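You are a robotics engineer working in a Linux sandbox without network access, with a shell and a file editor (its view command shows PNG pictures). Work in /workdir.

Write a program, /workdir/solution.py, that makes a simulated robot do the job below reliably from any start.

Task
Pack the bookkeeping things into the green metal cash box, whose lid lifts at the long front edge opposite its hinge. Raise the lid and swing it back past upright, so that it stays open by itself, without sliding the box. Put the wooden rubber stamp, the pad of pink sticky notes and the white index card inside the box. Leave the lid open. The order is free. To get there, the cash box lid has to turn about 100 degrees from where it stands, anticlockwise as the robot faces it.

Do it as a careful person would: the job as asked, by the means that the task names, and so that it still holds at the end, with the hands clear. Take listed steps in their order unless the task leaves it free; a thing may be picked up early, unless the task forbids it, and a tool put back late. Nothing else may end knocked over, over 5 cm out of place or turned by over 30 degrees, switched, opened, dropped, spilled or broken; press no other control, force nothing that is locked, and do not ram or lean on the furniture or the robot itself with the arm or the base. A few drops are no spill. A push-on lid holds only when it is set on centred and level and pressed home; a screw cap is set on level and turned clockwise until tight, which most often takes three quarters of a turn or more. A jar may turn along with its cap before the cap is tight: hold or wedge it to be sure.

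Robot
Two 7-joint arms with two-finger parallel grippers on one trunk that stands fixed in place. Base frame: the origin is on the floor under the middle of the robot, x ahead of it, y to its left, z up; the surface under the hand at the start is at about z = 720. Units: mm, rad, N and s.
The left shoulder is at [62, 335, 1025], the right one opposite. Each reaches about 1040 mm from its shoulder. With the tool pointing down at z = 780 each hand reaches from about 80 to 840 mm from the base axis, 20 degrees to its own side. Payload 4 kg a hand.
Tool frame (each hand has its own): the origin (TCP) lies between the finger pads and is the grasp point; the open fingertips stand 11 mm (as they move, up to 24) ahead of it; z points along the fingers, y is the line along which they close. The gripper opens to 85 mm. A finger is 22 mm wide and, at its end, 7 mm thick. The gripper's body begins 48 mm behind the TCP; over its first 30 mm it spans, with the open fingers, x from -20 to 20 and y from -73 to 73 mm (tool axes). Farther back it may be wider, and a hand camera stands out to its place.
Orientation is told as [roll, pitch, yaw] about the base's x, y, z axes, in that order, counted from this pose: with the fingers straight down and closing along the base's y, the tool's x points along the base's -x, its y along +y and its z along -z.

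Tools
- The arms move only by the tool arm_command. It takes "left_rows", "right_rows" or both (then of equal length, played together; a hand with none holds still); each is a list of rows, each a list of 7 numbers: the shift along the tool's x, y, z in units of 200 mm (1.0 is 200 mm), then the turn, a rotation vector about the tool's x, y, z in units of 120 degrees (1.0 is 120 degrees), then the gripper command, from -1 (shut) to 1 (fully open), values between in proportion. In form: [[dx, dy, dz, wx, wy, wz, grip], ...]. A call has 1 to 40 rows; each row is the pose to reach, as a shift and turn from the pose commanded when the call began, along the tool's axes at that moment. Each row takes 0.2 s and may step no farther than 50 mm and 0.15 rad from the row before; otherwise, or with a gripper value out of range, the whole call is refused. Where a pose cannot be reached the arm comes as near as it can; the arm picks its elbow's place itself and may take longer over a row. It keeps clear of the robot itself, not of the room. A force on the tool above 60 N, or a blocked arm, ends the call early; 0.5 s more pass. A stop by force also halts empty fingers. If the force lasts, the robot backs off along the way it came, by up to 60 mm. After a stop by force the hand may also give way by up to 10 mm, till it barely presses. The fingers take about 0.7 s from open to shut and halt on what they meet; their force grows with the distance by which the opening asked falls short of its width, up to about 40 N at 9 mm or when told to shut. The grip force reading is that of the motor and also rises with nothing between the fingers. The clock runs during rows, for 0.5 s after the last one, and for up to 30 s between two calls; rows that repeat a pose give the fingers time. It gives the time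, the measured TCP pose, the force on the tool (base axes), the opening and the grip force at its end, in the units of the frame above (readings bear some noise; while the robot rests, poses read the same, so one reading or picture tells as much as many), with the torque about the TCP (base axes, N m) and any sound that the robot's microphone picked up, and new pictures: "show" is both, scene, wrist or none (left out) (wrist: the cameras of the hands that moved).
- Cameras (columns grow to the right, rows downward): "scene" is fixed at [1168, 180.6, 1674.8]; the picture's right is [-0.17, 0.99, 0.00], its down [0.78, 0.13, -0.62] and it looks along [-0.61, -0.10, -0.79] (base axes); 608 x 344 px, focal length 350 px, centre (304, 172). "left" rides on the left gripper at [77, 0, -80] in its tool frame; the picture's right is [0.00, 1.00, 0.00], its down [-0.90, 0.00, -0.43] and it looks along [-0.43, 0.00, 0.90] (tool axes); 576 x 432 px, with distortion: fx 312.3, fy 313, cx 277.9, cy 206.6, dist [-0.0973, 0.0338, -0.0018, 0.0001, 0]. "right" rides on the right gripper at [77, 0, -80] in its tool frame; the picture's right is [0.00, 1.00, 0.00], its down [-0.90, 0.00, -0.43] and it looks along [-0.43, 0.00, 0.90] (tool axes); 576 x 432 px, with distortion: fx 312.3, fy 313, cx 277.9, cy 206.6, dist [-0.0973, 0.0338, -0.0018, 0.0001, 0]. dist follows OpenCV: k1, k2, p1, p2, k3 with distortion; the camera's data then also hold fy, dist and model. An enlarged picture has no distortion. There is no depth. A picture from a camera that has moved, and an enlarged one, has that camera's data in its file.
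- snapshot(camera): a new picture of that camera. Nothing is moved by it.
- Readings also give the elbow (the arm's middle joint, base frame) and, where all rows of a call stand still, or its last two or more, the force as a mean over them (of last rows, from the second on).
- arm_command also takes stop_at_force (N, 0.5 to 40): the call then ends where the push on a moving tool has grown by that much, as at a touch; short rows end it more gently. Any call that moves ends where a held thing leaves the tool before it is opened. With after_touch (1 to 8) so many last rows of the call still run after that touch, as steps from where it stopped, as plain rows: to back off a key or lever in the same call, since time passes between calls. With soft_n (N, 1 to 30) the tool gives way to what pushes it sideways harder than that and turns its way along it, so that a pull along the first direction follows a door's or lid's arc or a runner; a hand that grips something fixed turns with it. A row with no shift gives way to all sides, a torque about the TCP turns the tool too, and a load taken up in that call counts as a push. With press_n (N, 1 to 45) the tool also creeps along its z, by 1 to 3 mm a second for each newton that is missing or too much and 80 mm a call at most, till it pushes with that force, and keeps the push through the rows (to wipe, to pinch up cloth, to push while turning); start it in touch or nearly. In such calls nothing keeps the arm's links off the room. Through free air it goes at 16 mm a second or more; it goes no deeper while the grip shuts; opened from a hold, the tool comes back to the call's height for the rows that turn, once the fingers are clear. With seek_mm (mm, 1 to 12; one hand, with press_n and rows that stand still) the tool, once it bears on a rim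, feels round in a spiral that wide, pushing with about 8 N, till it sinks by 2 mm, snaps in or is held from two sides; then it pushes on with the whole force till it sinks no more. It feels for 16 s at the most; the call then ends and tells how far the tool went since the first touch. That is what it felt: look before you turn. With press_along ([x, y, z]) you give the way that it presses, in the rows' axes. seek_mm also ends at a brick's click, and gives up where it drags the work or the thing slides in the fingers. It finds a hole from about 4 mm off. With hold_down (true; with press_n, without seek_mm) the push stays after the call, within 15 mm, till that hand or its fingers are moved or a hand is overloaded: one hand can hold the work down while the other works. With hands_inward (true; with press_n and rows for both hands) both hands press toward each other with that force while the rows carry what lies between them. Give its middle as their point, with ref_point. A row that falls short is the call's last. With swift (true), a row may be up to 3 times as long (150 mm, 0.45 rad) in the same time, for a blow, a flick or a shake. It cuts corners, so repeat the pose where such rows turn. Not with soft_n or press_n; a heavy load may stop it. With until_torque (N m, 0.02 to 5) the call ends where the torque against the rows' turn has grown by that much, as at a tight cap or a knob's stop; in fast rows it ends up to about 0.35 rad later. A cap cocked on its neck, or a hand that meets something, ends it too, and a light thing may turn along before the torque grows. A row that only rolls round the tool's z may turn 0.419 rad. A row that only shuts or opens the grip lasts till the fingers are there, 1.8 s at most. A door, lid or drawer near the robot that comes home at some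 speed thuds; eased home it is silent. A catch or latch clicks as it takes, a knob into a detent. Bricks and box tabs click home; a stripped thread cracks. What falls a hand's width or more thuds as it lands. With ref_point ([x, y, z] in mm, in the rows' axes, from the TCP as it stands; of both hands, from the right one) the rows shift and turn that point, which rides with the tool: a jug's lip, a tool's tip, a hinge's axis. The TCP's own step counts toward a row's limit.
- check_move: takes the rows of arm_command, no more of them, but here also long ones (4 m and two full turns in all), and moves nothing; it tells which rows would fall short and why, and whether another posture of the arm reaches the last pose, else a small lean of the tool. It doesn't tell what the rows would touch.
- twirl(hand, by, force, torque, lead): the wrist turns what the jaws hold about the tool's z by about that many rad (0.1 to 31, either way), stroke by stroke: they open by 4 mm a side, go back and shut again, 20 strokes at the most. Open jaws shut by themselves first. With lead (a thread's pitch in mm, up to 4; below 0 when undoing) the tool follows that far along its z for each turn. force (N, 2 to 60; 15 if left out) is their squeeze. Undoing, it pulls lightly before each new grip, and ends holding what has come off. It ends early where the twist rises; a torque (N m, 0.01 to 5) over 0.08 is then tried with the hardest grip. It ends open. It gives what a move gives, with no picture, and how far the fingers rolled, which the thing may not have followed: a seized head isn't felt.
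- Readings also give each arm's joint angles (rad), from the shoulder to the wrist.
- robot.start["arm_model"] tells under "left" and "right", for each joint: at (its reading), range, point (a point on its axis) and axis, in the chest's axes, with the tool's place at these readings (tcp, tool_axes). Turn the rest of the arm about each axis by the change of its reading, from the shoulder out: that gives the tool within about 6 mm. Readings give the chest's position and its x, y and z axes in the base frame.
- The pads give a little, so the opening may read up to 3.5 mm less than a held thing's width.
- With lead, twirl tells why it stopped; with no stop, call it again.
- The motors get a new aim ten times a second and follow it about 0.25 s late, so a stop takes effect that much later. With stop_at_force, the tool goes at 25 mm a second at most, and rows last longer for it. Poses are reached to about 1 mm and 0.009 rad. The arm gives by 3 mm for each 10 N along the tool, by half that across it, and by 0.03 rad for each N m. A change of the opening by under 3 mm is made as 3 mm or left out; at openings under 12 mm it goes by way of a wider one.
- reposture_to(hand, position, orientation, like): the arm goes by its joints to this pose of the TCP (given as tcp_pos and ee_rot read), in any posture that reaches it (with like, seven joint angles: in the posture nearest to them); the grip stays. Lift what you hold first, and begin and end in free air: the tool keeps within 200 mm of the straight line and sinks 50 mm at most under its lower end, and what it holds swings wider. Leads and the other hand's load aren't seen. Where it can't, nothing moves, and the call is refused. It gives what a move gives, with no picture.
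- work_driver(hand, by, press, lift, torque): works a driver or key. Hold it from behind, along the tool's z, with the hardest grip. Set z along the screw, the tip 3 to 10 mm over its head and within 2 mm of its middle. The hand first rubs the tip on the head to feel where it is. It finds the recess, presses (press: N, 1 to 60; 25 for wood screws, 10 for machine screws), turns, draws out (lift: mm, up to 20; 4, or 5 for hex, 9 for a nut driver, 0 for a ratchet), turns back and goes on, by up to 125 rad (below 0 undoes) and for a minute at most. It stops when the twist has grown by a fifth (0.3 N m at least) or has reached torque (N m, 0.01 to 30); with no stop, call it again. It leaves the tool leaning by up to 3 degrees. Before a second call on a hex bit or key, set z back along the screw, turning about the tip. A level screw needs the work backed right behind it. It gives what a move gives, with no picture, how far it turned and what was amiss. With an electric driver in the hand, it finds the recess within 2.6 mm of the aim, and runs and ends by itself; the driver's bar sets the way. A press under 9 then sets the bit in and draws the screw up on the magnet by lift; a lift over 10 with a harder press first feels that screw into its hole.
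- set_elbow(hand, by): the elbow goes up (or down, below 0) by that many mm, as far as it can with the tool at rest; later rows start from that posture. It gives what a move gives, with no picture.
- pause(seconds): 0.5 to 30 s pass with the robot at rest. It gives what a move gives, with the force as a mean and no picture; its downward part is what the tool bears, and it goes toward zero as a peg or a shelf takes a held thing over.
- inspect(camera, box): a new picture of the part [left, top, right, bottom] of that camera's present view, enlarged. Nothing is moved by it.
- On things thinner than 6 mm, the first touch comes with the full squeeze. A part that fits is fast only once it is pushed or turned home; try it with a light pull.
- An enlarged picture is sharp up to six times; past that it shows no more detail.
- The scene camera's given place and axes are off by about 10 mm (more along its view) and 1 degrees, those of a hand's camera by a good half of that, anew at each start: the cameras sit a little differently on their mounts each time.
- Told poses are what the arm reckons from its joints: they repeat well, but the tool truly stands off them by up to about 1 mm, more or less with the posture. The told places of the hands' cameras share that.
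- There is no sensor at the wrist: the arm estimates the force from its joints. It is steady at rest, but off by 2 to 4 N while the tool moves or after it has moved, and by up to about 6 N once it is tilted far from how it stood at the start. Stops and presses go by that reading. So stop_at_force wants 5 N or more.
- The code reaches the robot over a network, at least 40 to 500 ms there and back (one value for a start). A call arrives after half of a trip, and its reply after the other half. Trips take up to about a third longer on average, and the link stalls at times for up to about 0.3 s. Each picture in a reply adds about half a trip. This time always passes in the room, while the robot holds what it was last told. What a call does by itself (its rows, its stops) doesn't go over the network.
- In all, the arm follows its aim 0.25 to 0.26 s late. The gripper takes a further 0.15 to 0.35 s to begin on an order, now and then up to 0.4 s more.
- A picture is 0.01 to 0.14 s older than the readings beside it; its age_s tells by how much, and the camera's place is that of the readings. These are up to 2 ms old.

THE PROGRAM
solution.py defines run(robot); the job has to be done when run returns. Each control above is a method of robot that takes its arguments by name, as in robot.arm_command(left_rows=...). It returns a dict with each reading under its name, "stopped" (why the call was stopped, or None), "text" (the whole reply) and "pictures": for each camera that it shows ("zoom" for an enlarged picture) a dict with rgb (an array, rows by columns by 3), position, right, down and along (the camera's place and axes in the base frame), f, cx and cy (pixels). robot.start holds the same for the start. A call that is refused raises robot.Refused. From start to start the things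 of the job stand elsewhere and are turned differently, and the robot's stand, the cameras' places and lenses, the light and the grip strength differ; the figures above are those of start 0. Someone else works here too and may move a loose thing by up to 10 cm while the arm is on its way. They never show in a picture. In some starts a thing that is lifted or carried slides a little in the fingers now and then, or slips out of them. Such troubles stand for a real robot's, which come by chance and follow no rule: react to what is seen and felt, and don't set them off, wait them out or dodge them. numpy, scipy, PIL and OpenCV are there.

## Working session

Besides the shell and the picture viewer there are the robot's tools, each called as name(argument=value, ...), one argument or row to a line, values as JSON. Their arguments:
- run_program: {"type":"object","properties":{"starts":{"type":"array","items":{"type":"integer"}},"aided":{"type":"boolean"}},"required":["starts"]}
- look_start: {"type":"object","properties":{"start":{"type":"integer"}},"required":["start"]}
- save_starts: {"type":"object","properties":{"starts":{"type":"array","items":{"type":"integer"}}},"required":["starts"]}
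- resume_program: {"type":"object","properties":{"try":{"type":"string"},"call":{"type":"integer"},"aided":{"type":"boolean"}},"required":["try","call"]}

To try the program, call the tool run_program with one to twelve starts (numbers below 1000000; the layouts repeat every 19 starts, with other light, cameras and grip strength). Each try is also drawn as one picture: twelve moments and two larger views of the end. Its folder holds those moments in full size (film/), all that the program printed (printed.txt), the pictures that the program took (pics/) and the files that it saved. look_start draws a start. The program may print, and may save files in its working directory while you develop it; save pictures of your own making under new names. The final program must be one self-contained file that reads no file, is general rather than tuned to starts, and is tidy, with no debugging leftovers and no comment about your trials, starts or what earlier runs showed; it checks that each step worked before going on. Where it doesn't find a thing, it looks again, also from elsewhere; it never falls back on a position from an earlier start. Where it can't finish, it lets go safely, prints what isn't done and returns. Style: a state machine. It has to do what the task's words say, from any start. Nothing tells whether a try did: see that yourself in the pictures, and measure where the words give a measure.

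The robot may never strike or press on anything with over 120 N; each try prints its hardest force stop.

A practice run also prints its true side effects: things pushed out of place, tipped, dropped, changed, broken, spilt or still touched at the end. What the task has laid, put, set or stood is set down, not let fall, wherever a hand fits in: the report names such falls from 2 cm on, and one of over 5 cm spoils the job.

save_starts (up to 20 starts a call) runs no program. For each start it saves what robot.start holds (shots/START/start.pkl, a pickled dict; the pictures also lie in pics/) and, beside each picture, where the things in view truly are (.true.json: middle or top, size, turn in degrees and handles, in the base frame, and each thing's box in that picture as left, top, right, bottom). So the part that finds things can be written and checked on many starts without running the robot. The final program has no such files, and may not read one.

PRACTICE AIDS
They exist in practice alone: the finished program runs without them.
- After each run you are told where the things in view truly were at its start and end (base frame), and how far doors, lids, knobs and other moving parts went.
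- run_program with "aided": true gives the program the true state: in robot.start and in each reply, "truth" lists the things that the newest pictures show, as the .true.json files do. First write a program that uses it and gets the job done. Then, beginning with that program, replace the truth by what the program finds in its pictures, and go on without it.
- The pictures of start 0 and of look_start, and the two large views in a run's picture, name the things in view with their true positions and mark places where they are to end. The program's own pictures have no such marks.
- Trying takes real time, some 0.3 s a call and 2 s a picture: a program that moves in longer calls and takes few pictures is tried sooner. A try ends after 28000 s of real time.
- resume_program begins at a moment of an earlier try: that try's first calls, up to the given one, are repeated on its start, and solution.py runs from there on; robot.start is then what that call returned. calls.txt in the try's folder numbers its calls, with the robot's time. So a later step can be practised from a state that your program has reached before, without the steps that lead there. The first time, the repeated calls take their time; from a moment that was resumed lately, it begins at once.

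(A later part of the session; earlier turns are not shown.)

```bash
cd /workdir && cat src/p2_vision.py
```

```text
# ---------------------------------------------------------------- seeing

CAMERA_MOUNT = Pose((76.8, 0, -79.6), np.array([[0, -0.9035, -0.4286], [1, 0, 0], [0, -0.4286, 0.9035]]))
MOUNT_SPREAD = np.array([4, 4, 7, 0.009, 0.009, 0.009])
EDGE_STEP = {"green": 0.06, PAD: 0.017, STAMP: 0.1, CARD: 0.025, "dark": 0.2, "pale": 0.1}
# How far a held thing may be off: straight down, along the tool's x, y and z, and about its x and y.
HELD_SPREAD = {PAD: (15, 3, 2, 1, 0.01, 0.3), STAMP: (15, 1, 1, 1, 0.3, 0.3), CARD: (1, 15, 0.1, 15, 0.001, 0.3)}
GLARE = 247
USUAL_TINT = {"green": 0.02, PAD: -0.02, STAMP: 0.15}
WIDEST_GAP = {"green": 14.0, STAMP: 14.0, PAD: 0.0, CARD: 0.0}
LEAST_AND_MOST_AREA = {PAD: (2200, 10000), STAMP: (800, 5000), CARD: (3500, 14000)}


def nudge(error):
    return Pose(error[:3], turned(error[3:]))


class View:
    """A picture, freed of distortion, with its camera's pose and the part that the fingers hide."""

    def __init__(self, picture, mount_error=np.zeros(6), opening=None):
        self.focal = np.array([picture["f"], picture.get("fy", picture["f"])], float)
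        self.centre = np.array([picture["cx"], picture["cy"]], float)
        self.rgb = np.ascontiguousarray(picture["rgb"])
        if picture.get("dist") is not None:
            matrix = np.vstack([np.c_[np.diag(self.focal), self.centre], UP])
            self.rgb = cv2.undistort(self.rgb, matrix, np.array(picture["dist"], float))
        told = Pose(picture["position"], np.array([picture["right"], picture["down"], picture["along"]], float).T)
        self.camera = told * nudge(mount_error)
        self.tool = told * CAMERA_MOUNT.inverse()
        self.clear = np.zeros(self.rgb.shape[:2], bool)
        self.clear[3:-3, 3:-3] = True
        if opening is not None:
            self.clear = self.hiding([self.tool.out(part) for part in finger_shape(opening)], 4).clear

    def pixels(self, points):
        seen = self.camera.into(points)
        return seen[..., :2] / np.maximum(seen[..., 2:], 5) * self.focal + self.centre

    def on_level(self, pixels, z):
        flat = (np.asarray(pixels, float) - self.centre) / self.focal
        rays = np.concatenate([flat, np.ones_like(flat[..., :1])], -1) @ self.camera.axes.T
        return self.camera.place + rays * (z - self.camera.place[2]) / np.minimum(rays[..., 2:], -1e-3)

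    def scale(self, point):
        """Pixels per mm at a point."""
        return self.focal[0] / max(self.camera.into(point)[2], 5)

    def silhouette(self, parts):
        mask = np.zeros(self.clear.shape, np.uint8)
        for part in parts:
            hull = cv2.convexHull(np.clip(self.pixels(part), -4000, 4000).astype(np.float32))
            cv2.fillConvexPoly(mask, np.round(hull * 8).astype(np.int32), 1, shift=3)
        return mask > 0

    def hiding(self, parts, margin=2):
        """The same view without what lies within a margin of a shape."""
        view = copy(self)
        hidden = cv2.dilate(self.silhouette(parts).astype(np.uint8), np.ones((2 * margin + 1,) * 2))
        view.clear = self.clear & (hidden == 0)
        return view

    def sample(self, image, pixels, outside=None):
        mode = "nearest" if outside is None else "constant"
        return map_coordinates(image.astype(np.float32), [pixels[..., 1], pixels[..., 0]],
                               order=1, mode=mode, cval=outside or 0)

    def shows(self, pixels):
        return self.sample(self.clear, pixels, outside=0) > 0.99

    @cached_property
    def cues(self):
        """Images that are high on each thing. Most are ratios of colours, so that shade leaves them alone."""
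        smooth = cv2.GaussianBlur(self.rgb.astype(np.float32), (0, 0), 0.8)
        red, green, blue = np.log(smooth + 12).transpose(2, 0, 1)
        greenness = green - (red + blue) / 2
        return {"green": greenness, "dark": -smooth.max(2) / 100, "pale": smooth.min(2) / 100,
                PAD: np.minimum(red - green, -2 * greenness) / 2, STAMP: red - blue, CARD: blue}

    @cached_property
    def masks(self):
        """Pixels of each thing's colour, judged against the tint of the bright table."""
        cues = self.cues
        brightness = -cues["dark"]
        brightest, clipped = np.percentile(brightness, 97), brightness > 2.52
        pale = (brightness > 0.6 * brightest) & ~clipped & (np.abs(cues["green"] - 0.03) < 0.07) & (cues[STAMP] < 0.5)
        tint = {name: np.median(cues[name][pale]) if pale.sum() > 2000 else usual for name, usual in USUAL_TINT.items()}
        pink = (cues[PAD] > tint[PAD] + np.where(clipped, 0.012, 0.045)) & ((cues[PAD] > 0.004) | (brightness < 2.3))
        white = (cues[STAMP] < tint[STAMP] + 0.15) & (cues["green"] < tint["green"] + 0.1) \
            & (cues[PAD] < max(tint[PAD], 0) + 0.04)
        green = cues["green"] - tint["green"]
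        masks = {"green": (green > 0.16) & (cues[STAMP] < tint[STAMP] + 0.35),
                 "sheen": green > 0.04,
                 PAD: pink & (cues[STAMP] < tint[STAMP] + 0.3) & (brightness > 0.7),
                 STAMP: (cues[STAMP] > tint[STAMP] + 0.27) & (green < 0.12) & (brightness > 0.4),
                 CARD: white & (brightness > 0.5 * brightest) | (self.rgb.min(2) > 235)}
        return {name: cv2.morphologyEx(mask.astype(np.uint8), cv2.MORPH_OPEN, np.ones((3, 3))) > 0
                for name, mask in masks.items()}

    def blobs(self, name, z, least, most):
        """Patches of a thing's colour whose area, at height z, lies between two sizes: (mask, middle)."""
        gap = max(3, int(WIDEST_GAP[name] * self.scale(self.on_level(self.centre, z))) | 1)
        closed = cv2.morphologyEx((self.masks[name] & self.clear).astype(np.uint8), cv2.MORPH_CLOSE,
                                  cv2.getStructuringElement(cv2.MORPH_ELLIPSE, (gap, gap)))
        count, labels, stats, middles = cv2.connectedComponentsWithStats(closed)
        for label in sorted(range(1, count), key=lambda k: -stats[k, cv2.CC_STAT_AREA]):
            middle = self.on_level(middles[label], z)
            if least < stats[label, cv2.CC_STAT_AREA] / self.scale(middle) ** 2 < most and in_workspace(middle):
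                yield labels == label, middle


def in_workspace(point):
    return 230 < point[0] < 1000 and -520 < point[1] < 620


def find_edges(view, cue, pixels, normals, reach):
    """Along each outward normal, the offset and the height of the cue's steepest drop."""
    offsets = np.arange(-reach - 1, reach + 1.01, 0.5)
    profile = view.sample(view.cues[cue], pixels[:, None] + normals[:, None] * offsets[:, None])
    drop, offsets = profile[:, :-4] - profile[:, 4:], offsets[2:-2]
    best = np.clip((drop * (1 - 0.5 * np.abs(offsets) / reach)).argmax(1), 1, len(offsets) - 2)
    before, peak, after = (drop[np.arange(len(best)), best + k] for k in (-1, 0, 1))
    between = np.clip((after - before) / np.maximum(2 * (2 * peak - before - after), 1e-6), -1, 1)
    return offsets[best] + between / 2, peak


def outline(view, parts):
    """Samples of a shape's outline, as weights on its corner points, and their outward normals."""
    pixels = [view.pixels(part).astype(np.float32) for part in parts]
    hulls = [cv2.convexHull(points, returnPoints=False)[:, 0] for points in pixels]
    firsts = np.cumsum([0] + [len(part) for part in parts])
    weights, normals = [], []
    for index, (points, hull) in enumerate(zip(pixels, hulls)):
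        sides = points[np.roll(hull, -1)] - points[hull]
        lengths = np.linalg.norm(sides, axis=1) + 1e-6
        ends = np.cumsum(lengths)
        count = int(np.clip(ends[-1] / 4, 12, 140))
        for distance in (np.arange(count) + 0.5) * ends[-1] / count:
            side = np.searchsorted(ends, distance)
            rest = (ends[side] - distance) / lengths[side]
            spot = tuple(map(float, points[hull[side]] + sides[side] * (1 - rest)))
            if any(cv2.pointPolygonTest(pixels[k][hulls[k]], spot, True) > -0.5
                   for k in range(len(parts)) if k != index):
                continue
            row = np.zeros(firsts[-1])
            row[firsts[index] + hull[side]] += rest
            row[firsts[index] + hull[(side + 1) % len(hull)]] += 1 - rest
            weights.append(row)
            normals.append((sides[side, 1] / lengths[side], -sides[side, 0] / lengths[side]))
    return np.array(weights).reshape(-1, firsts[-1]), np.array(normals).reshape(-1, 2)


def descend(project, values, guess, spread, normals, offsets, tolerance):
    """One robust least-squares step that moves projected points by offsets along their normals."""
    here = project(values)
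    slopes = np.array([((project(values + step) - here) * normals).sum(1) / 0.02
                       for step in np.diag(spread * 0.02)]).T
    drift, step = (values - guess) / spread, np.zeros(len(values))
    for _ in range(4):
        weights = 0.3 / (1 + ((offsets - slopes @ step) / tolerance) ** 2)
        weighted = slopes.T * weights
        step = np.linalg.solve(weighted @ slopes + np.eye(len(values)), weighted @ offsets - drift)
    return values + step * spread


def fit_shape(view, cue, shape, guess, spread, reach=12):
    """Fits shape(values) to the edges in a view.

    Gives the values, the share of the visible outline that lies on an edge, and the share that is visible.
    Where glare drowns an edge, the outline counts as not visible.
    """
    values = guess = np.array(guess, float)
    support = visible = 0.0
    near = max(2, 1.6 * view.scale(np.vstack(shape(guess)).mean(0)))
    for width in (reach, reach, reach * 0.7, reach / 2, reach / 3, 3, 3):
        width = round(max(near + 1, width))
        weights, normals = outline(view, shape(values))
        pixels = weights @ view.pixels(np.vstack(shape(values)))
        shown = view.shows(pixels)
        offsets, heights = find_edges(view, cue, pixels, normals, width)
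        good = shown & (heights > EDGE_STEP[cue]) & view.shows(pixels + normals * offsets[:, None])
        if good.sum() < 8:
            return values, 0.0, 0.0
        shown &= good | (view.sample(view.rgb.min(2), pixels + 3 * normals) < GLARE)
        support, visible = (good & (np.abs(offsets) < near)).sum() / shown.sum(), shown.mean()
        values = descend(lambda v: weights[good] @ view.pixels(np.vstack(shape(v))), values, guess,
                         np.array(spread, float), normals[good], offsets[good], width / 3)
    return values, support, visible


def fit_mount(picture, opening):
    """The error of a hand camera's pose on its mount, from where it sees its own fingers; or None."""
    view = View(picture)
    half, tip = opening / 2, fingertip(opening)
    lines = [((-6, half, tip + 0.2), (6, half, tip + 0.2), (0, 0, 1)),
             ((-10.8, half, tip - 32), (-10.8, half, tip - 6), (-1, 0, 0)),
             ((9, half + 1.5, tip - 0.5), (9, half + 6, tip - 0.5), (0, 0, 1)),
             ((6.5, half + 13.5, tip - 32), (6.5, half + 13.5, tip - 15), (0, 1, 0))]
    points, ahead, outside = [], [], []
    for (start, end, out), side in itertools.product(lines, (-1, 1)):
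        run = np.linspace(start, end, 10) * (1, side, 1)
        points.append(run)
        ahead.append(run + unit(run[-1] - run[0]))
        outside.append(run + np.multiply(out, (1, side, 1)))
    points, ahead, outside = (view.tool.out(np.vstack(group)) for group in (points, ahead, outside))
    told = view.camera

    def project(error, what=points):
        seen = (told * nudge(error)).into(what)
        return seen[:, :2] / seen[:, 2:] * view.focal + view.centre

    error = np.zeros(6)
    normals = (project(error, ahead) - project(error))[:, ::-1] * (1, -1)
    normals *= np.sign((normals * (project(error, outside) - project(error))).sum(1, keepdims=True))
    normals /= np.linalg.norm(normals, axis=1, keepdims=True)
    sideways = np.arange(-16, 16.1, 1.3)
    shifts = corners(sideways, sideways, np.arange(-24, 24.1, 3))
    seen = told.into(points) - shifts[:, None]
    pixels = seen[..., :2] / seen[..., 2:] * view.focal + view.centre
    dark = view.cues["dark"]
    contrast = view.sample(dark, pixels - 4 * normals) - view.sample(dark, pixels + 4 * normals)
    error[:3] = shifts[np.clip(contrast, -0.7, 0.7).sum(1).argmax()]
    for width in (6, 5, 4, 3, 3):
        offsets, heights = find_edges(view, "dark", project(error), normals, width)
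        good = heights > EDGE_STEP["dark"]
        error = descend(lambda e: project(e)[good], error, np.zeros(6), MOUNT_SPREAD,
                        normals[good], offsets[good], width / 4)
    on_edge = (good & (np.abs(offsets) < 1.5)).reshape(len(lines), 2, -1).mean(2)
    return error if on_edge.mean(0).min() > 0.6 else None


def flat_pose(values, z):
    return Pose((values[0], values[1], z), yawed(values[2]))


def overlap(view, mask, parts):
    drawn = view.silhouette(parts) & view.clear
    return (drawn & mask).sum() / max((drawn | mask).sum(), 1)


def fit_blob(view, cue, blob, middle, shapes, yaws):
    """Lays each shape over a patch at each yaw, and fits the likeliest.

    Gives (quality, index of the shape, values) for the best.
    """
    best = (0.0, 0, None)
    reach = np.clip(np.sqrt(blob.sum()) / 6, 4, 25)
    for index, shape in enumerate(shapes):
        trials = []
        for yaw in yaws:
            values = np.array([middle[0], middle[1], yaw])
            rows, columns = np.nonzero((view.silhouette(shape(values)) & view.clear)[::2, ::2])
            if len(rows):
                values[:2] += (middle - view.on_level((2 * columns.mean(), 2 * rows.mean()), middle[2]))[:2]
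                trials.append(values)
        for values in sorted(trials, key=lambda trial: -overlap(view, blob, shape(trial)))[:3]:
            values, support, visible = fit_shape(view, cue, shape, values, (30, 30, 0.5), reach)
            quality = min(support, overlap(view, blob, shape(values)), visible + 0.25)
            best = max(best, (quality, index, values), key=lambda result: result[0])
    return best


def track_box(view, box, lid_angle):
    """Fits a box that is about where it was: (quality, pose). Its sheen and its contents count as green."""
    def shape(values):
        return box_shape(flat_pose(values, TABLE), lid_angle)

    def fit(reach):
        values, support, _ = fit_shape(view, "green", shape, (*box.place[:2], yaw_of(box)), (10, 10, 0.1), reach)
        pose = flat_pose(values, TABLE)
        green = view.masks["green"] | view.masks["sheen"] & view.silhouette(shape(values)) \
            | view.silhouette([pose.out(RIM_SHAPE)] if lid_angle else [])
        return min(support + 0.25, overlap(view, green & view.clear, shape(values))), pose

    return max(map(fit, (12, 30 * view.scale(box.place))), key=lambda result: result[0])


def see_lid(view, box):
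    """The lid's angle, or None if the view is blocked. An open lid fills the space above the box with green."""
    space = view.silhouette(box_shape(box, LID_OPEN)) & ~view.silhouette(box_shape(box, 0.0))
    if view.clear[space].mean() < 0.25:
        return None
    return LID_OPEN if view.masks["green"][space & view.clear].mean() > 0.5 else 0.0


def see_box(view):
    """The box's pose and its lid's angle; or None. Its front has the tab, or else faces the robot."""
    def shape_with(lid_angle):
        return lambda values: box_shape(flat_pose(values, TABLE), lid_angle)

    def sign_of_front(values):
        *others, tab = shapes[0](values)
        shown = (view.silhouette([tab]) & ~view.silhouette(others) & blob).sum()
        return shown / view.scale(middle) ** 2 + 150 * np.cos(values[2])

    lid_angles = (0.0, LID_OPEN)
    shapes = [shape_with(angle) for angle in lid_angles]
    for blob, middle in view.blobs("green", TABLE + 70, 12000, 150000):
        quality, index, values = fit_blob(view, "green", blob, middle, shapes, radians(np.arange(0, 360, 15)))
        if quality > 0.4:
            if index == 0:
                values = max(values, values + (0, 0, np.pi), key=sign_of_front)
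            return track_box(view, flat_pose(values, TABLE), lid_angles[index])[1], lid_angles[index]
    return None


def see_solid(view, name, z):
    """Poses of patches that fit the pad or the stamp resting at height z: [(quality, pose)]."""
    def shape_in(rest):
        return lambda values: [(flat_pose(values, z) * rest).out(part) for part in SHAPES[name]]

    shapes = [shape_in(rest) for rest in RESTS[name]]
    height, span = (8, 90) if name == PAD else (30, 360)
    found = []
    for blob, middle in itertools.islice(view.blobs(name, z + height, *LEAST_AND_MOST_AREA[name]), 5):
        quality, index, values = fit_blob(view, name, blob, middle, shapes, radians(np.arange(0, span, 20)))
        if quality > 0.6:
            found.append((quality, flat_pose(values, z) * RESTS[name][index]))
    return sorted(found, key=lambda result: -result[0])


class Map:
    """A view redrawn as seen from straight above, over a square of a level plane."""

    def __init__(self, view, middle, half, step):
        ticks = np.arange(-half, half + 1, step)
        self.view = view
        self.points = middle + np.stack([*np.meshgrid(ticks, ticks), np.zeros((len(ticks),) * 2)], -1)
        self.pixels = view.pixels(self.points)
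        self.shown = cv2.erode(view.shows(self.pixels).astype(np.uint8), np.ones((3, 3))) > 0

    def draw(self, image):
        return self.view.sample(image, self.pixels)

    def slopes(self, cue):
        image = self.draw(self.view.cues[cue])
        return [cv2.Sobel(image, cv2.CV_32F, *axis) / 4 * self.shown for axis in ((1, 0), (0, 1))]


def find_rectangles(plan, step, half):
    """Places and yaws at which a map shows the edges of a bright rectangle, the clearest first."""
    slope_x, slope_y = plan.slopes(CARD)
    size = 2 * int(np.hypot(*half) / step) + 3
    score, yaw_at = np.zeros(plan.shown.shape, np.float32), np.zeros(plan.shown.shape)
    for yaw in radians(np.arange(0, 180, 3)):
        axes = yawed(yaw)[:2, :2]
        total = 0
        for axis in (0, 1):
            across, along = (slope_x * axes[0, k] + slope_y * axes[1, k] for k in (axis, 1 - axis))
            for sign in (-1, 1):
                edge = np.clip((-sign * across - np.abs(along)) / 0.05, 0, 1).astype(np.float32)
                ends = [sign * half[axis] * axes[:, axis] + end * half[1 - axis] * axes[:, 1 - axis] for end in (-1, 1)]
                line = np.zeros((size, size), np.float32)
                cv2.line(line, *(tuple(np.round(end / step + size // 2).astype(int).tolist()) for end in ends), 1)
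                total = total + cv2.filter2D(edge, -1, line / line.sum(), borderType=cv2.BORDER_CONSTANT)
        yaw_at[total > score] = yaw
        score = np.maximum(score, total)
    while score.max() > 1:
        cell = np.unravel_index(score.argmax(), score.shape)
        yield (*plan.points[cell][:2], yaw_at[cell])
        score[np.linalg.norm(plan.points - plan.points[cell], axis=-1) < 30] = 0


def see_sheet(view, name, near, half, z):
    """Bright rectangles round a point that fit the card, or the pad's blank top in glare: [(quality, pose)]."""
    top = SHAPES[name][0][SHAPES[name][0][:, 2] > 0]
    step = max(2.5, 1.2 / view.scale(at_height(near, z)))
    plan = Map(view, at_height(near, z + top[0, 2]), half + 75, step)
    found = []
    for guess in itertools.islice(find_rectangles(plan, step, top.max(0)[:2]), 3):
        values, support, visible = fit_shape(view, CARD, lambda v: [flat_pose(v, z).out(top)], guess, (10, 10, 0.1), 5)
        pose = flat_pose(values, z)
        face = view.silhouette([pose.out(top * (0.9, 0.88, 1))]) & view.clear
        coloured = (face & (view.masks[CARD] | view.masks[name])).sum() / max(face.sum(), 1)
        quality = min(support, visible + 0.1, coloured)
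        if quality > 0.6 and in_workspace(pose.place) and (name == CARD or is_blank_glare(view, face)):
            found.append((quality, pose))
    return sorted(found, key=lambda result: -result[0])


def is_blank_glare(view, face):
    """Whether a face is very bright and bears no writing."""
    brightness = view.rgb.max(2)
    strokes = cv2.morphologyEx(brightness, cv2.MORPH_BLACKHAT, np.ones((9, 9)))
    return np.median(brightness[face]) > GLARE and (strokes[face] > 15).mean() < 0.002


def track_held(view, name, hand, grip):
    """The grip on a thing that may have sagged, shifted or swung between the fingers; or None."""
    def grip_at(values):
        return Pose(values[1:4] - values[0] * UP @ hand.axes * (1, 0, 1), turned([*values[4:], 0])) * grip

    def shape(values):
        return [(hand * grip_at(values)).out(part) for part in SHAPES[name]]

    fits = [fit_shape(view, "pale" if name == CARD else name, shape, (sag, 0, 0, 0, 0, 0), HELD_SPREAD[name], reach)
            for sag, reach in ((0, 20), (0, 40), (12, 20))]
    values, support, visible = max(fits, key=lambda result: round(result[1], 1))
    return grip_at(values) if support > 0.5 and visible > 0.4 else None


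def see_thing(view, name, near, half, z=TABLE):
    """Where a thing that rests at height z may be within about half of a point, the likeliest first."""
    found = [] if name == CARD else see_solid(view, name, z)
    if name != STAMP and not found:
        found = see_sheet(view, name, near, half, z)
    doubt = [np.linalg.norm(level(pose.place - near)) / half / 5 - quality for quality, pose in found]
    return [found[k][1] for k in np.argsort(doubt)]


def see_colour_in_box(view, name, box):
    """A rough pose for a thing that leans or is partly covered, if its colour shows within the rim."""
    within = view.silhouette([box.out(RIM_SHAPE)])
    least, most = LEAST_AND_MOST_AREA[name]
    for blob, middle in view.blobs(name, TABLE + 15, least / 2, most):
        if (blob & within).sum() > (0.97 if name == CARD else 0.65) * blob.sum():
            return Pose(at_height(middle, TABLE), box.axes)
    return None


def is_bare(view, spot, half):
    """Whether a square of the view shows nothing but table."""
    plan = Map(view, at_height(spot, TABLE), half, 3)
    plain = plan.shown & (plan.draw(view.masks[CARD]) > 0.5) & (np.hypot(*plan.slopes(CARD)) < 0.15)
    return plain.mean() > 0.99


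def see_table_edge(view, near):
    """The table's edge on the left arm's side as a pose on it with x pointing outward; or None."""
    plan = Map(view, at_height(near, TABLE), 330, 2.5)
    slope_x, slope_y = plan.slopes("dark")
    strength = np.hypot(slope_x, slope_y)
    strong = (strength > 0.35) & (plan.draw(view.cues["green"]) < 0.15)
    points, directions = plan.points[strong], np.arctan2(slope_y, slope_x)[strong]
    most, guess = 0, None
    for outward in radians(np.arange(70, 180, 1.0)):
        offsets = points[np.cos(directions - outward) > 0.95] @ heading(outward)
        counts, bins = np.histogram(offsets - near @ heading(outward), np.arange(-100, 400, 2.0))
        counts = counts[1:] + counts[:-1]
        if counts.max() > most:
            most, guess = counts.max(), (outward, bins[counts.argmax() + 1])
    if most < 70:
        return None
    edge = Pose(at_height(near, TABLE) + heading(guess[0]) * guess[1], yawed(guess[0]))
    for reach in (6, 3):
        line = edge.out(np.outer(np.arange(-250, 251, 4), (0, 1, 0)))
        pixels = view.pixels(line)
        normals = view.pixels(line - edge.axes[:, 0]) - pixels
        normals /= np.linalg.norm(normals, axis=1, keepdims=True)
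        offsets, heights = find_edges(view, "dark", pixels, normals, reach)
        good = view.shows(pixels) & (heights > EDGE_STEP["dark"])
        if good.sum() < 30:
            return None
        spots = view.on_level((pixels + normals * offsets[:, None])[good], TABLE)
        dx, dy, x, y = cv2.fitLine(spots[:, :2].astype(np.float32), cv2.DIST_WELSCH, 1.0, 0.01, 0.001)[:, 0]
        outward = np.array([dy, -dx, 0.0]) * np.sign(np.dot((dy, -dx, 0), edge.axes[:, 0]))
        edge = Pose((x, y, TABLE), yawed(bearing(outward)))
        edge = edge.shifted(edge.axes[:, 1] * edge.into(near)[1])
    return edge
```

```bash
cd /workdir && cat src/p4_plans.py src/dev.py
```

```text
# ---------------------------------------------------------------- planning

CLOSE_LOOK, WIDE_LOOK = 130.0, 260.0
GRIP_WIDTH = {PAD: 2 * PAD_HALF, STAMP: 2 * KNOB_RADIUS, CARD: 2.0}
WIDE_OPENING = {PAD: OPEN, STAMP: 60.0, CARD: 70.0}
SLOTS = {PAD: (20, 30), STAMP: (-45, 75)}
OVER_TABLE, OVER_FLOOR, OVER_RIM = 16.0, 27.0, 67.0
SAG = {PAD: 0.0, STAMP: 12.0, CARD: 6.0}
DRAG_OPENING, PINCH_OPENING = 16.0, 30.0
CARD_INSIDE_EDGE, PINCH_RUN = 12.0, 80.0
CARRY_TILT = radians(62)


def strain(arm, scene, balls, poses):
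    """What it costs that poses come near to things or to the end of the reach; infinite if too near."""
    reach = min(map(arm.spare_reach, poses))
    room = scene.room(balls, poses) if reach > 0 else 0
    return max(0, 18 - room) * 1.5 + max(0, 15 - reach) / 2 if room > 3 else np.inf


def twisting(arm, pose):
    """What it costs to twist an upright left hand to a pose; infinite beyond the wrist's range."""
    twist = arm.twist(pose)
    within = radians(-150) < twist - bearing(pose.backed(WRIST_BACK).place - arm.shoulder) < radians(100)
    return 1.5 * abs(twist - arm.twist(arm.pose)) if within else np.inf


def cheapest(options, what, allowed=lambda choice: True):
    for _, choice in ranked(options):
        if allowed(choice):
            return choice
    raise Trouble(f"there is no room to {what}")


def viewpoints(arm, scene, spot, distance, fruitless):
    """Poses from which the left hand's camera sees a spot, best turned away from those that showed nothing."""
    away = bearing(spot - arm.shoulder)
    camera = CAMERA_MOUNT.place
    sight = [(*(camera + ((0, 0, distance) - camera) * share), 8) for share in np.linspace(0.2, 0.65, 7)]
    balls = np.vstack([hand_balls(OPEN), sight])
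    for twist, lean in itertools.product(radians(np.arange(-135, 91, 45)), radians([0, 12, 24, 36])):
        pose = Pose(spot, attitude(away + twist, lean, away)).backed(distance)
        slant = 1 + (pose.axes @ CAMERA_MOUNT.axes)[2, 2]
        repeats = sum(angle_between(pose, other) < 1 for other in fruitless)
        yield strain(arm, scene, balls, [pose]) + twisting(arm, pose) + 30 * slant + 15 * repeats, pose


def grasps(arm, scene, name):
    """Poses in which the left hand closes on the pad's sides or on the stamp's knob."""
    thing, others = scene.things[name], scene.without(name)
    tip = fingertip(GRIP_WIDTH[name])
    if name == PAD:
        point, twists = thing.place, yaw_of(thing) + radians(np.arange(0, 360, 90))
    elif thing.axes[2, 2] > 0.9:
        point, twists = thing.out((0, 0, KNOB_HEIGHT)), radians(np.arange(0, 360, 22.5))
    else:
        point, twists = thing.out((0, 0, KNOB_HEIGHT - 6)), bearing(thing.axes[:, 2]) + radians([0, 180])
    for twist, lean in itertools.product(twists, radians([0, -12, 12, -24, 24, -36, 36])):
        pose = Pose(point, attitude(twist, lean, twist)).backed(tip - 8 if name == PAD else 6)
        lowest = pose.out([(-11, 0, tip), (11, 0, tip)])[:, 2].min()
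        pose = pose.shifted(UP * max(0, TABLE + 1.2 - lowest))
        way_in = [pose.backed(distance) for distance in (0, 30, 60, 90)]
        yield strain(arm, others, hand_balls(WIDE_OPENING[name]), way_in) + twisting(arm, pose) + 30 * abs(lean), pose


def best_set_down(arm, scene, name, grip, spots, limit=np.inf):
    """(cost, pose) in which the left hand sets a thing down as it rested before, at one of (cost, spot, yaws)."""
    rested, others = scene.things[name], scene.without(name)
    balls = np.vstack([hand_balls(WIDE_OPENING[name]), thing_balls(name, grip)])
    best = (np.inf, None)
    for cost, spot, yaws in sorted(spots, key=lambda option: option[0]):
        if cost >= min(limit, best[0]):
            break
        for yaw in yaws:
            thing = Pose((0, 0, 0), yawed(yaw - yaw_of(rested)) @ rested.axes)
            place = spot - level(middle_of(name, thing)) + UP * (rested.place[2] - TABLE)
            pose = thing.shifted(place) * grip.inverse()
            total = cost + twisting(arm, pose)
            if total < best[0]:
                total += strain(arm, others, balls, [pose.shifted(UP * z) for z in (0, 22, 45, OVER_RIM)])
                best = min(best, (total, pose), key=lambda option: option[0])
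    return best


def best_grasp(arm, scene, name, spots):
    """The grasp that costs least together with setting the thing down; or None."""
    least, choice = np.inf, None
    for cost, pose in ranked(grasps(arm, scene, name)):
        if cost < least - 2:
            cost += best_set_down(arm, scene, name, pose.inverse() * scene.things[name], spots, least - cost)[0]
            if cost < least:
                least, choice = cost, pose
    return choice


def porches(arm, scene, name, grip, goal):
    """Low poses beside the box's left end, from which a thing rises to cross the rim toward a goal in the box."""
    balls = np.vstack([hand_balls(0 if name == CARD else WIDE_OPENING[name]), thing_balls(name, grip)])
    axes = goal.axes
    if name == CARD:
        axes = turned(scene.box.axes[:, 0] * (CARRY_TILT - np.arcsin(-axes[2, 2]))) @ axes
    height = OVER_TABLE - (thing_balls(name, grip)[:, :3] @ axes[2]).min()
    for x, y in itertools.product((0, 20, 40), range(160, 260, 10)):
        pose = Pose(scene.box.out((x, y, height)), axes)
        yield strain(arm, scene.without(name), balls, [pose, pose.shifted(OVER_RIM * UP)]) + y / 5 + x / 20, pose


def box_spots(scene, name):
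    """Places on the box's floor, best near a thing's slot and off the card."""
    yaws = yaw_of(scene.box) + radians(np.arange(0, 360, 90))
    for x, y in itertools.product(range(-50, 51, 10), range(-80, 101, 10)):
        spot = scene.box.out((x, y, BOX_FLOOR))
        on_card = scene.holds(CARD) and (np.abs(scene.things[CARD].into(spot)[:2]) < CARD_HALF + 32).all()
        yield np.hypot(*np.subtract((x, y), SLOTS[name])) / 4 + 25 * on_card, spot, yaws


def parking_spots(scene, view):
    """Bare places on the table that the lid leaves free, best off the ways of the card and to the box."""
    opened = replace(scene, lid_angle=LID_OPEN)
    for x, y in itertools.product(range(-20, 400, 20), range(0, 300, 20)):
        spot = scene.box.out((x, y, 0))
        space = min(opened.room(np.array([[*spot + z * UP, 0] for z in (30, 200)])), scene.inside_edge(spot) + 10)
        if space > 75 and is_bare(view, spot, 52):
            from_card = scene.box.into(scene.things[CARD].place)[:2] - (x, y) if CARD in scene.things else (np.inf, 0)
            near_card = max(0, 170 - np.hypot(from_card[0], max(0, from_card[1])))
            yield max(0, 110 - space) / 3 + y / 40 + near_card / 3, spot, radians(np.arange(0, 360, 45))


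def hinders_lid(arm, scene, name):
    """Whether the open lid would touch a thing or be in the way of taking it."""
    if name not in scene.things:
        return False
    opened = replace(scene, lid_angle=LID_OPEN)
    now, then = (min(cost for cost, _ in grasps(arm, case, name)) for case in (scene, opened))
    return then > now + 8 or replace(opened, things={}).room(thing_balls(name, scene.things[name])) < 12


def lid_hand(box, angle, radius, height, pitch, opening, lean):
    """The right hand with its lower fingertip at a radius and a height in the lid's own frame."""
    lid = lid_pose(box, angle)
    axes = lid.axes @ turned([0, pitch, 0]) @ np.array([[0, 0, 1], [1, 0, 0], [0, 1, 0]]) @ turned([0, lean, 0])
    return Pose(lid.out(HINGE + (-radius, 0, height)) - axes @ (0, -opening / 2, fingertip(opening)), axes)


def lid_stroke(box, radius):
    """Poses and openings that lift the tab on the lower finger, then lead the lid between both fingers."""
    for degrees in range(0, 100, 3):
        opening = np.interp(degrees, (50, 65, 85), (70, 56, 42))
        yield lid_hand(box, radians(degrees), np.interp(degrees, (42, 63), (radius, 147)),
                       np.interp(degrees, (0, 42, 63, 80, 100), (0, -1, -12, -4, 0)),
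                       radians(np.interp(degrees, (0, 30, 60, 100), (15, 25, 25, -12))),
                       opening, radians(np.interp(degrees, (50, 100), (12, 0)))), opening
    for opening in np.linspace(42, 80, 10):
        yield lid_hand(box, radians(99), 147, 0, radians(-12), opening, 0), opening


def strokes(arm, scene, point, shift, twist):
    """Pairs of poses between which the fingertips, resting on a point, draw it by a shift."""
    for lean in radians([8, 16, 24, 32, 40, -20, -30]):
        axes = attitude(twist, lean, twist)
        start = Pose(point - axes @ (-11 * np.sign(lean), 0, fingertip(DRAG_OPENING)), axes)
        poses = [start.shifted(shift * share + UP * z) for share in np.linspace(0, 1, 5) for z in (0, 60)]
        yield strain(arm, scene, hand_balls(DRAG_OPENING), poses) + 10 * abs(lean), (start, poses[-2])


def pad_strokes(arm, scene):
    """Strokes that draw a hemmed-in pad to a place where the open fingers fit round it."""
    pad, others = scene.things[PAD], scene.without(PAD)
    balls, ends = thing_balls(PAD, pad.shifted(4 * UP)), []
    for angle, length in itertools.product(radians(np.arange(0, 360, 22.5)), (25, 50, 75, 100)):
        shift = length * heading(yaw_of(scene.box) + angle)
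        *on_the_way, at_end = (others.room(balls + (*shift * share, 0)) for share in np.linspace(0, 1, 6))
        if min(on_the_way) > min(5, on_the_way[0] - 1) and at_end > 10 and scene.inside_edge(pad.place + shift) > 60:
            moved = replace(scene, things={**scene.things, PAD: pad.shifted(shift)})
            ends.append((min(cost for cost, _ in grasps(arm, moved, PAD)) + length / 10, shift))
    for (cost, shift), twist in itertools.product(ranked(ends)[:5], radians(np.arange(0, 360, 45))):
        for effort, stroke in strokes(arm, others, pad.place + 22 * unit(shift) + PAD_HEIGHT * UP, shift, twist):
            yield cost + effort + twisting(arm, stroke[0]), stroke


def card_strokes(arm, scene, longest):
    """Strokes that draw the card toward the table's edge."""
    card, outward = scene.things[CARD].place, scene.edge.axes[:, 0]
    length = np.clip(scene.inside_edge(card) - CARD_INSIDE_EDGE, 0, longest)
    return strokes(arm, scene, card - 18 * outward + 1.5 * UP, outward * length, bearing(card - arm.shoulder))


def hinders_card(arm, scene, name):
    """Whether a thing on the table stands in the way of the card or of the hand that draws it."""
    if name not in scene.things or scene.holds(name):
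        return False
    card, only = scene.things[CARD], Scene(things={name: scene.things[name]})
    runs = np.linspace(0, scene.inside_edge(card.place), 12)
    way = [Pose(scene.edge.axes[:, 0] * run + 4 * UP, np.eye(3)) for run in runs]
    with_it, clear = (min(cost for cost, _ in card_strokes(arm, case, np.inf)) for case in (scene, scene.without(name)))
    return only.room(thing_balls(CARD, card), way) < 8 or with_it > clear + 12


def pinches_at(arm, scene, slant):
    """Level poses, at a slant to the table's edge, in which the fingers close on the overhanging card's faces."""
    card, edge, tip = scene.things[CARD], scene.edge, fingertip(0)
    face = corners(np.linspace(-10, 10, 6), (0,), tip - np.linspace(1.5, 31.5, 11))
    toward = yaw_of(edge) + np.pi + slant
    for offset in range(-50, 51, 4):
        tips = edge.out((9 + 11 * abs(np.sin(slant)), edge.into(card.place)[1] + offset, 2))
        pose = Pose(tips, attitude(toward - np.pi / 2, np.pi / 2, toward)).backed(tip)
        covered = (np.abs(card.into(pose.out(face))[:, :2]) < CARD_HALF - 1).all(1).mean()
        from_trunk = np.linalg.norm(level(pose.backed(PINCH_RUN + WRIST_BACK).place - arm.shoulder))
        reach = min(arm.spare_reach(pose), arm.spare_reach(pose.backed(PINCH_RUN)), from_trunk - 170)
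        if covered > 0.25 and reach > 0:
            yield 40 * max(0, 0.7 - covered) + abs(pose.into(card.place)[0]) / 5 + max(0, 80 - reach) / 10, pose


def card_pinches(arm, scene):
    """The best pinch at each slant, at a cost that includes laying the card down."""
    for slant in radians(np.arange(-45, 36, 5)):
        for cost, pose in ranked(pinches_at(arm, scene, slant))[:1]:
            for later, _ in ranked(card_lay_downs(arm, scene, pose.inverse() * scene.things[CARD]))[:1]:
                yield cost + later / 2 + 6 * abs(slant), pose


def card_lay_downs(arm, scene, grip):
    """Poses and openings that stand the card's far edge on the box's floor and let its near edge down.

    Let go, the card settles on the whole of its far edge; it then has to reach up past the lower fingertip.
    """
    box, tip = scene.box, fingertip(0)
    holding = np.vstack([hand_balls(0), thing_balls(CARD, grip)])
    card = grip.out(SHAPES[CARD][0])
    square = wrapped(np.arctan2(grip.axes[0, 0], grip.axes[2, 0]), np.pi / 2)
    length = 2 * CARD_HALF[np.abs(grip.axes[2, :2]).argmax()]
    for swing, skew, x, tilt in itertools.product([square, *radians([0, 10, 20, 30])], (0, square),
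                                                  (-10, 0, 10, 20), radians([38, 44, 50])):
        toward = yaw_of(box) - np.pi / 2 + swing
        level_axes = attitude(toward - np.pi / 2, np.pi / 2, toward)
        axes = turned(heading(toward - skew + np.pi / 2) * tilt) @ level_axes
        spread = card @ level_axes.T @ box.axes
        flat = Pose(box.out((x - spread[:, 0].mean(), -105 - spread[:, 1].min(), BOX_FLOOR + 3 - spread[:, 2].mean())),
                    level_axes)
        far_corner = card[card[:, 2].argmax()]
        touch = Pose(flat.out(far_corner) - axes @ far_corner, axes)
        first = touch.out((0, 0, tip))
        on_finger = length - (first[2] - TABLE - BOX_FLOOR) / np.sin(tilt)
        cost = strain(arm, scene, holding, [touch.shifted(UP * z) for z in (0, 30, OVER_RIM)])
        cost += 15 * (abs(swing) + abs(swing - square) + abs(skew) + tilt) + abs(x) / 10 + 2 * max(0, 14 - on_finger)
        for rest in (14, 24) if cost < np.inf else ():
            last = at_height(flat.out((0, 0, card[:, 2].min() - 10)), TABLE + BOX_FLOOR + rest)
            openings = np.linspace(0, WIDE_OPENING[CARD], 13)
            steps = [(Pose(tips - axes @ (0, -np.sign(axes[2, 1]) * opening / 2, fingertip(opening)), axes), opening)
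                     for tips, opening in zip(np.linspace(first, last, 13), openings)]
            yield cost + rest / 2 + max(strain(arm, scene, hand_balls(opening), [pose])
                                        for pose, opening in steps[3::3]), steps


# ======== development harness
import time as _time, traceback as _tb, pickle as _pk
np.set_printoptions(precision=1, suppress=True, linewidth=220)
_log = None
def LOG(*a):
    print(*a, file=_log, flush=True)
class _Spy:
    def __init__(s, r):
        s.r = r; s.start = r.start; s.Refused = r.Refused; s.n = 0; s.truth = {}
    def __getattr__(s, name):
        def call(**kw):
            s.n += 1
            try: o = getattr(s.r, name)(**kw)
            except s.r.Refused as e:
                LOG(f'  #{s.n} {name} REFUSED {e}'); raise
            for t in o.get('truth') or []: s.truth[t['name']] = t
            if name == 'snapshot':
                LOG(f'  #{s.n} snap {kw["camera"]}', [(t['name'][:10], t['centre'], t.get('yaw', t.get('now')), t.get('tilt')) for t in o.get('truth') or [] if 'centre' in t and t['name'][:4] in ('cash', 'inde', 'rubb', 'stic')])
                _pk.dump(dict(pic={k: v for k, v in o['pictures'][kw['camera']].items() if k != 'rgb'}, P=_state(), w=None if kw['camera'] == 'scene' else getattr(_P, kw['camera']).read('opening')), open(f'v{s.n:03d}.pkl', 'wb'))
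                return o
            if name == 'check_move':
                if 'would fall short' in o['text']: LOG(f'  #{s.n} check stop', o['text'][:260].replace('\n', ' '))
                return o
            h = kw.get('hand') or ('right' if 'right_rows' in kw else 'left')
            extra = [x[:160] for x in o['text'].split('\n') if x and not x.startswith(('left', 'right', 'time', 'chest', 'stopped'))]
            LOG(f'  #{s.n} {name[:4]} {h[0]} n={len(kw.get(h + "_rows", []))}', *[k[:7] for k in kw if k in ('stop_at_force', 'press_n')], 't', o['time'], o[h + '_tcp_pos'], 'F', o[h + '_contact_force'], 'w', o[h + '_opening'], o[h + '_grasp_force'], 'q', np.round(o[h + '_joint angles'], 2).tolist(), o['stopped'] or '', extra or '')
            return o
        return call
def _pp(p): return None if p is None else (p.place, p.axes)
def _state():
    s = _P.scene
    return dict(box=_pp(s.box), lid=s.lid_angle, edge=_pp(s.edge), things={k: _pp(v) for k, v in s.things.items()}, mount={'left': _P.left.mount_error, 'right': _P.right.mount_error}, left=_pp(_P.left.pose), grip=_pp(_P.grip), thing=_P.thing)
def _show(p): return None if p is None else np.r_[p.place, np.degrees(yaw_of(p))]
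def _wrap_state(name):
    f = getattr(Packer, name)
    def g(self):
        s = self.scene
        LOG('STATE', name, self.thing, '| box', _show(s.box), round(np.degrees(s.lid_angle), 1), 'edge', _show(s.edge), {k[:6]: _show(v) for k, v in s.things.items()})
        try: return f(self)
        except Trouble as e:
            LOG('TROUBLE', name, e); raise
    g.__name__ = name
    setattr(Packer, name, g)
for _n in 'find_box survey find_parking open_lid locate grasp set_down slide_pad slide_card pinch_card lay_card check review recover put_back finish report'.split(): _wrap_state(_n)
def _wrap_see(name):
    f = globals()[name]
    def g(*a, **k):
        r = f(*a, **k)
        if name == 'fit_mount': out = None if r is None else np.r_[r[:3], np.degrees(r[3:])]
        elif name in ('see_sheet', 'see_solid'): out = [(round(float(q), 2), _show(p), round(float(p.axes[2, 2]), 1)) for q, p in r]
        elif name == 'track_box': out = (round(float(r[0]), 2), _show(r[1]), round(float(np.degrees(a[2])), 1))
        elif name == 'track_held': out = None if r is None else np.r_[middle_of(a[1], r) - middle_of(a[1], a[3]), np.degrees(angle_between(r, a[3]))]
        else: out = _show(r)
        LOG('     ', name, a[1] if name in ('see_solid', 'see_sheet', 'track_held', 'see_colour_in_box') else '', out)
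        return r
    globals()[name] = g
for _n in 'fit_mount see_sheet see_solid track_box see_table_edge track_held see_colour_in_box'.split(): _wrap_see(_n)
_route = Scene.route
def _r(self, arm, goal, balls, load=None):
    t = _time.process_time(); poses = _route(self, arm, goal, balls, load)
    if load is not None:
        pts = np.array([p.out(load) for p in [arm.pose] + poses])
        LOG('      carry', _P.thing, 'len', round(np.linalg.norm(np.diff(pts, axis=0), axis=1).sum()), 'z', pts[0, 2].round() - 720, pts[:, 2].max().round() - 720, pts[-1, 2].round() - 720, 'inside', self.inside_edge(pts).min().round(), 'twist', np.degrees([arm.twist(arm.pose), arm.twist(goal)]).round(), 'cpu', round(_time.process_time() - t, 1))
    return poses
Scene.route = _r
FAULTS = {}
_follow = Arm.follow
_fault = {}
def _f(self, poses, openings=None):
    name = _P.thing
    if self.side == 'left' and _P.grip is not None and name in _fault and not _P.parking:
        ys = [_P.scene.box.into(middle_of(name, p * _P.grip)) for p in poses]
        hit = [k for k, y in enumerate(ys) if abs(y[0]) < 84 and y[1] < _fault[name] + 12 and y[2] > 55]
        if hit:
            k = hit[0]; p = poses[k].shifted(_P.scene.box.axes[:, 1] * max(0, _fault.pop(name) - ys[k][1]))
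            _follow(self, poses[:k] + [p]); LOG('FAULT', name, _P.scene.box.into(middle_of(name, p * _P.grip)))
            self.open_to(OPEN); _P.robot.pause(seconds=0.5); self.open_to(0)
            raise Trouble('fault')
    return _follow(self, poses, openings)
Arm.follow = _f
HOOKS = {'slide', 'boxshiftcard', 'boxshift'}
_bg = best_grasp
def best_grasp(arm, scene, name, spots):
    if name == PAD and 'nograsp' in HOOKS: HOOKS.discard('nograsp'); return None
    return _bg(arm, scene, name, spots)
_sd = Packer.set_down
def set_down(self):
    if 'boxshift' in HOOKS and self.thing == STAMP and not self.parking: HOOKS.discard('boxshift'); self.scene.box = self.scene.box.shifted((-20, 50, 0))
    return _sd(self)
Packer.set_down = set_down
_lc = Packer.lay_card
def lay_card(self):
    if 'boxshiftcard' in HOOKS: HOOKS.discard('boxshiftcard'); self.scene.box = self.scene.box.shifted((-20, 40, 0))
    return _lc(self)
Packer.lay_card = lay_card
_cp = Packer.carry_to_porch
def _c(self, goal):
    _cp(self, goal)
    if 'slide' in HOOKS and self.thing == STAMP:
        HOOKS.discard('slide'); self.left.open_to(36); self.left.open_to(0)
    if 'slidepad' in HOOKS and self.thing == PAD:
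        HOOKS.discard('slidepad'); p = self.left.pose; self.left.go(p.shifted(-15.5 * UP), 4); self.left.open_to(85); self.left.go(p.shifted(-10 * UP), 4); self.left.open_to(0); self.left.go(p, 4)
Packer.carry_to_porch = _c
_ol = Packer.open_lid
def open_lid(self):
    if 'boxshift2' in HOOKS: HOOKS.discard('boxshift2'); self.scene.box = self.scene.box.shifted((-20, 55, 0))
    return _ol(self)
Packer.open_lid = open_lid
def run(robot):
    global _log, _P
    _resumed = 'scene' not in robot.start['pictures']
    _rs = np.random.RandomState(0 if _resumed else int(robot.start['pictures']['scene']['rgb'].sum()) % 2 ** 31)
    if 'arm_model' not in robot.start: robot.start['arm_model'] = {'left': {'point': [0, [62, 335, 0]]}, 'right': {'point': [0, [62, -335, 0]]}}
    robot.start.setdefault('chest position', [0, 0, 1024.8])
    for k, v in FAULTS.items(): _fault[k] = _rs.choice(v)
    _log = open('log.txt', 'w')
    _P = Packer(_Spy(robot))
    if _resumed: _P.fallen.add(PAD); _P.scene.box = Pose((520, -187, 720), yawed(radians(45))); _P.scene.lid_angle = LID_OPEN; _P.left.go(_P.left.pose.shifted(100 * UP))
    try: _P.run()
    except Exception:
        LOG(_tb.format_exc()); raise
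    LOG('END cpu', _time.process_time(), dict(_P.tries))
```

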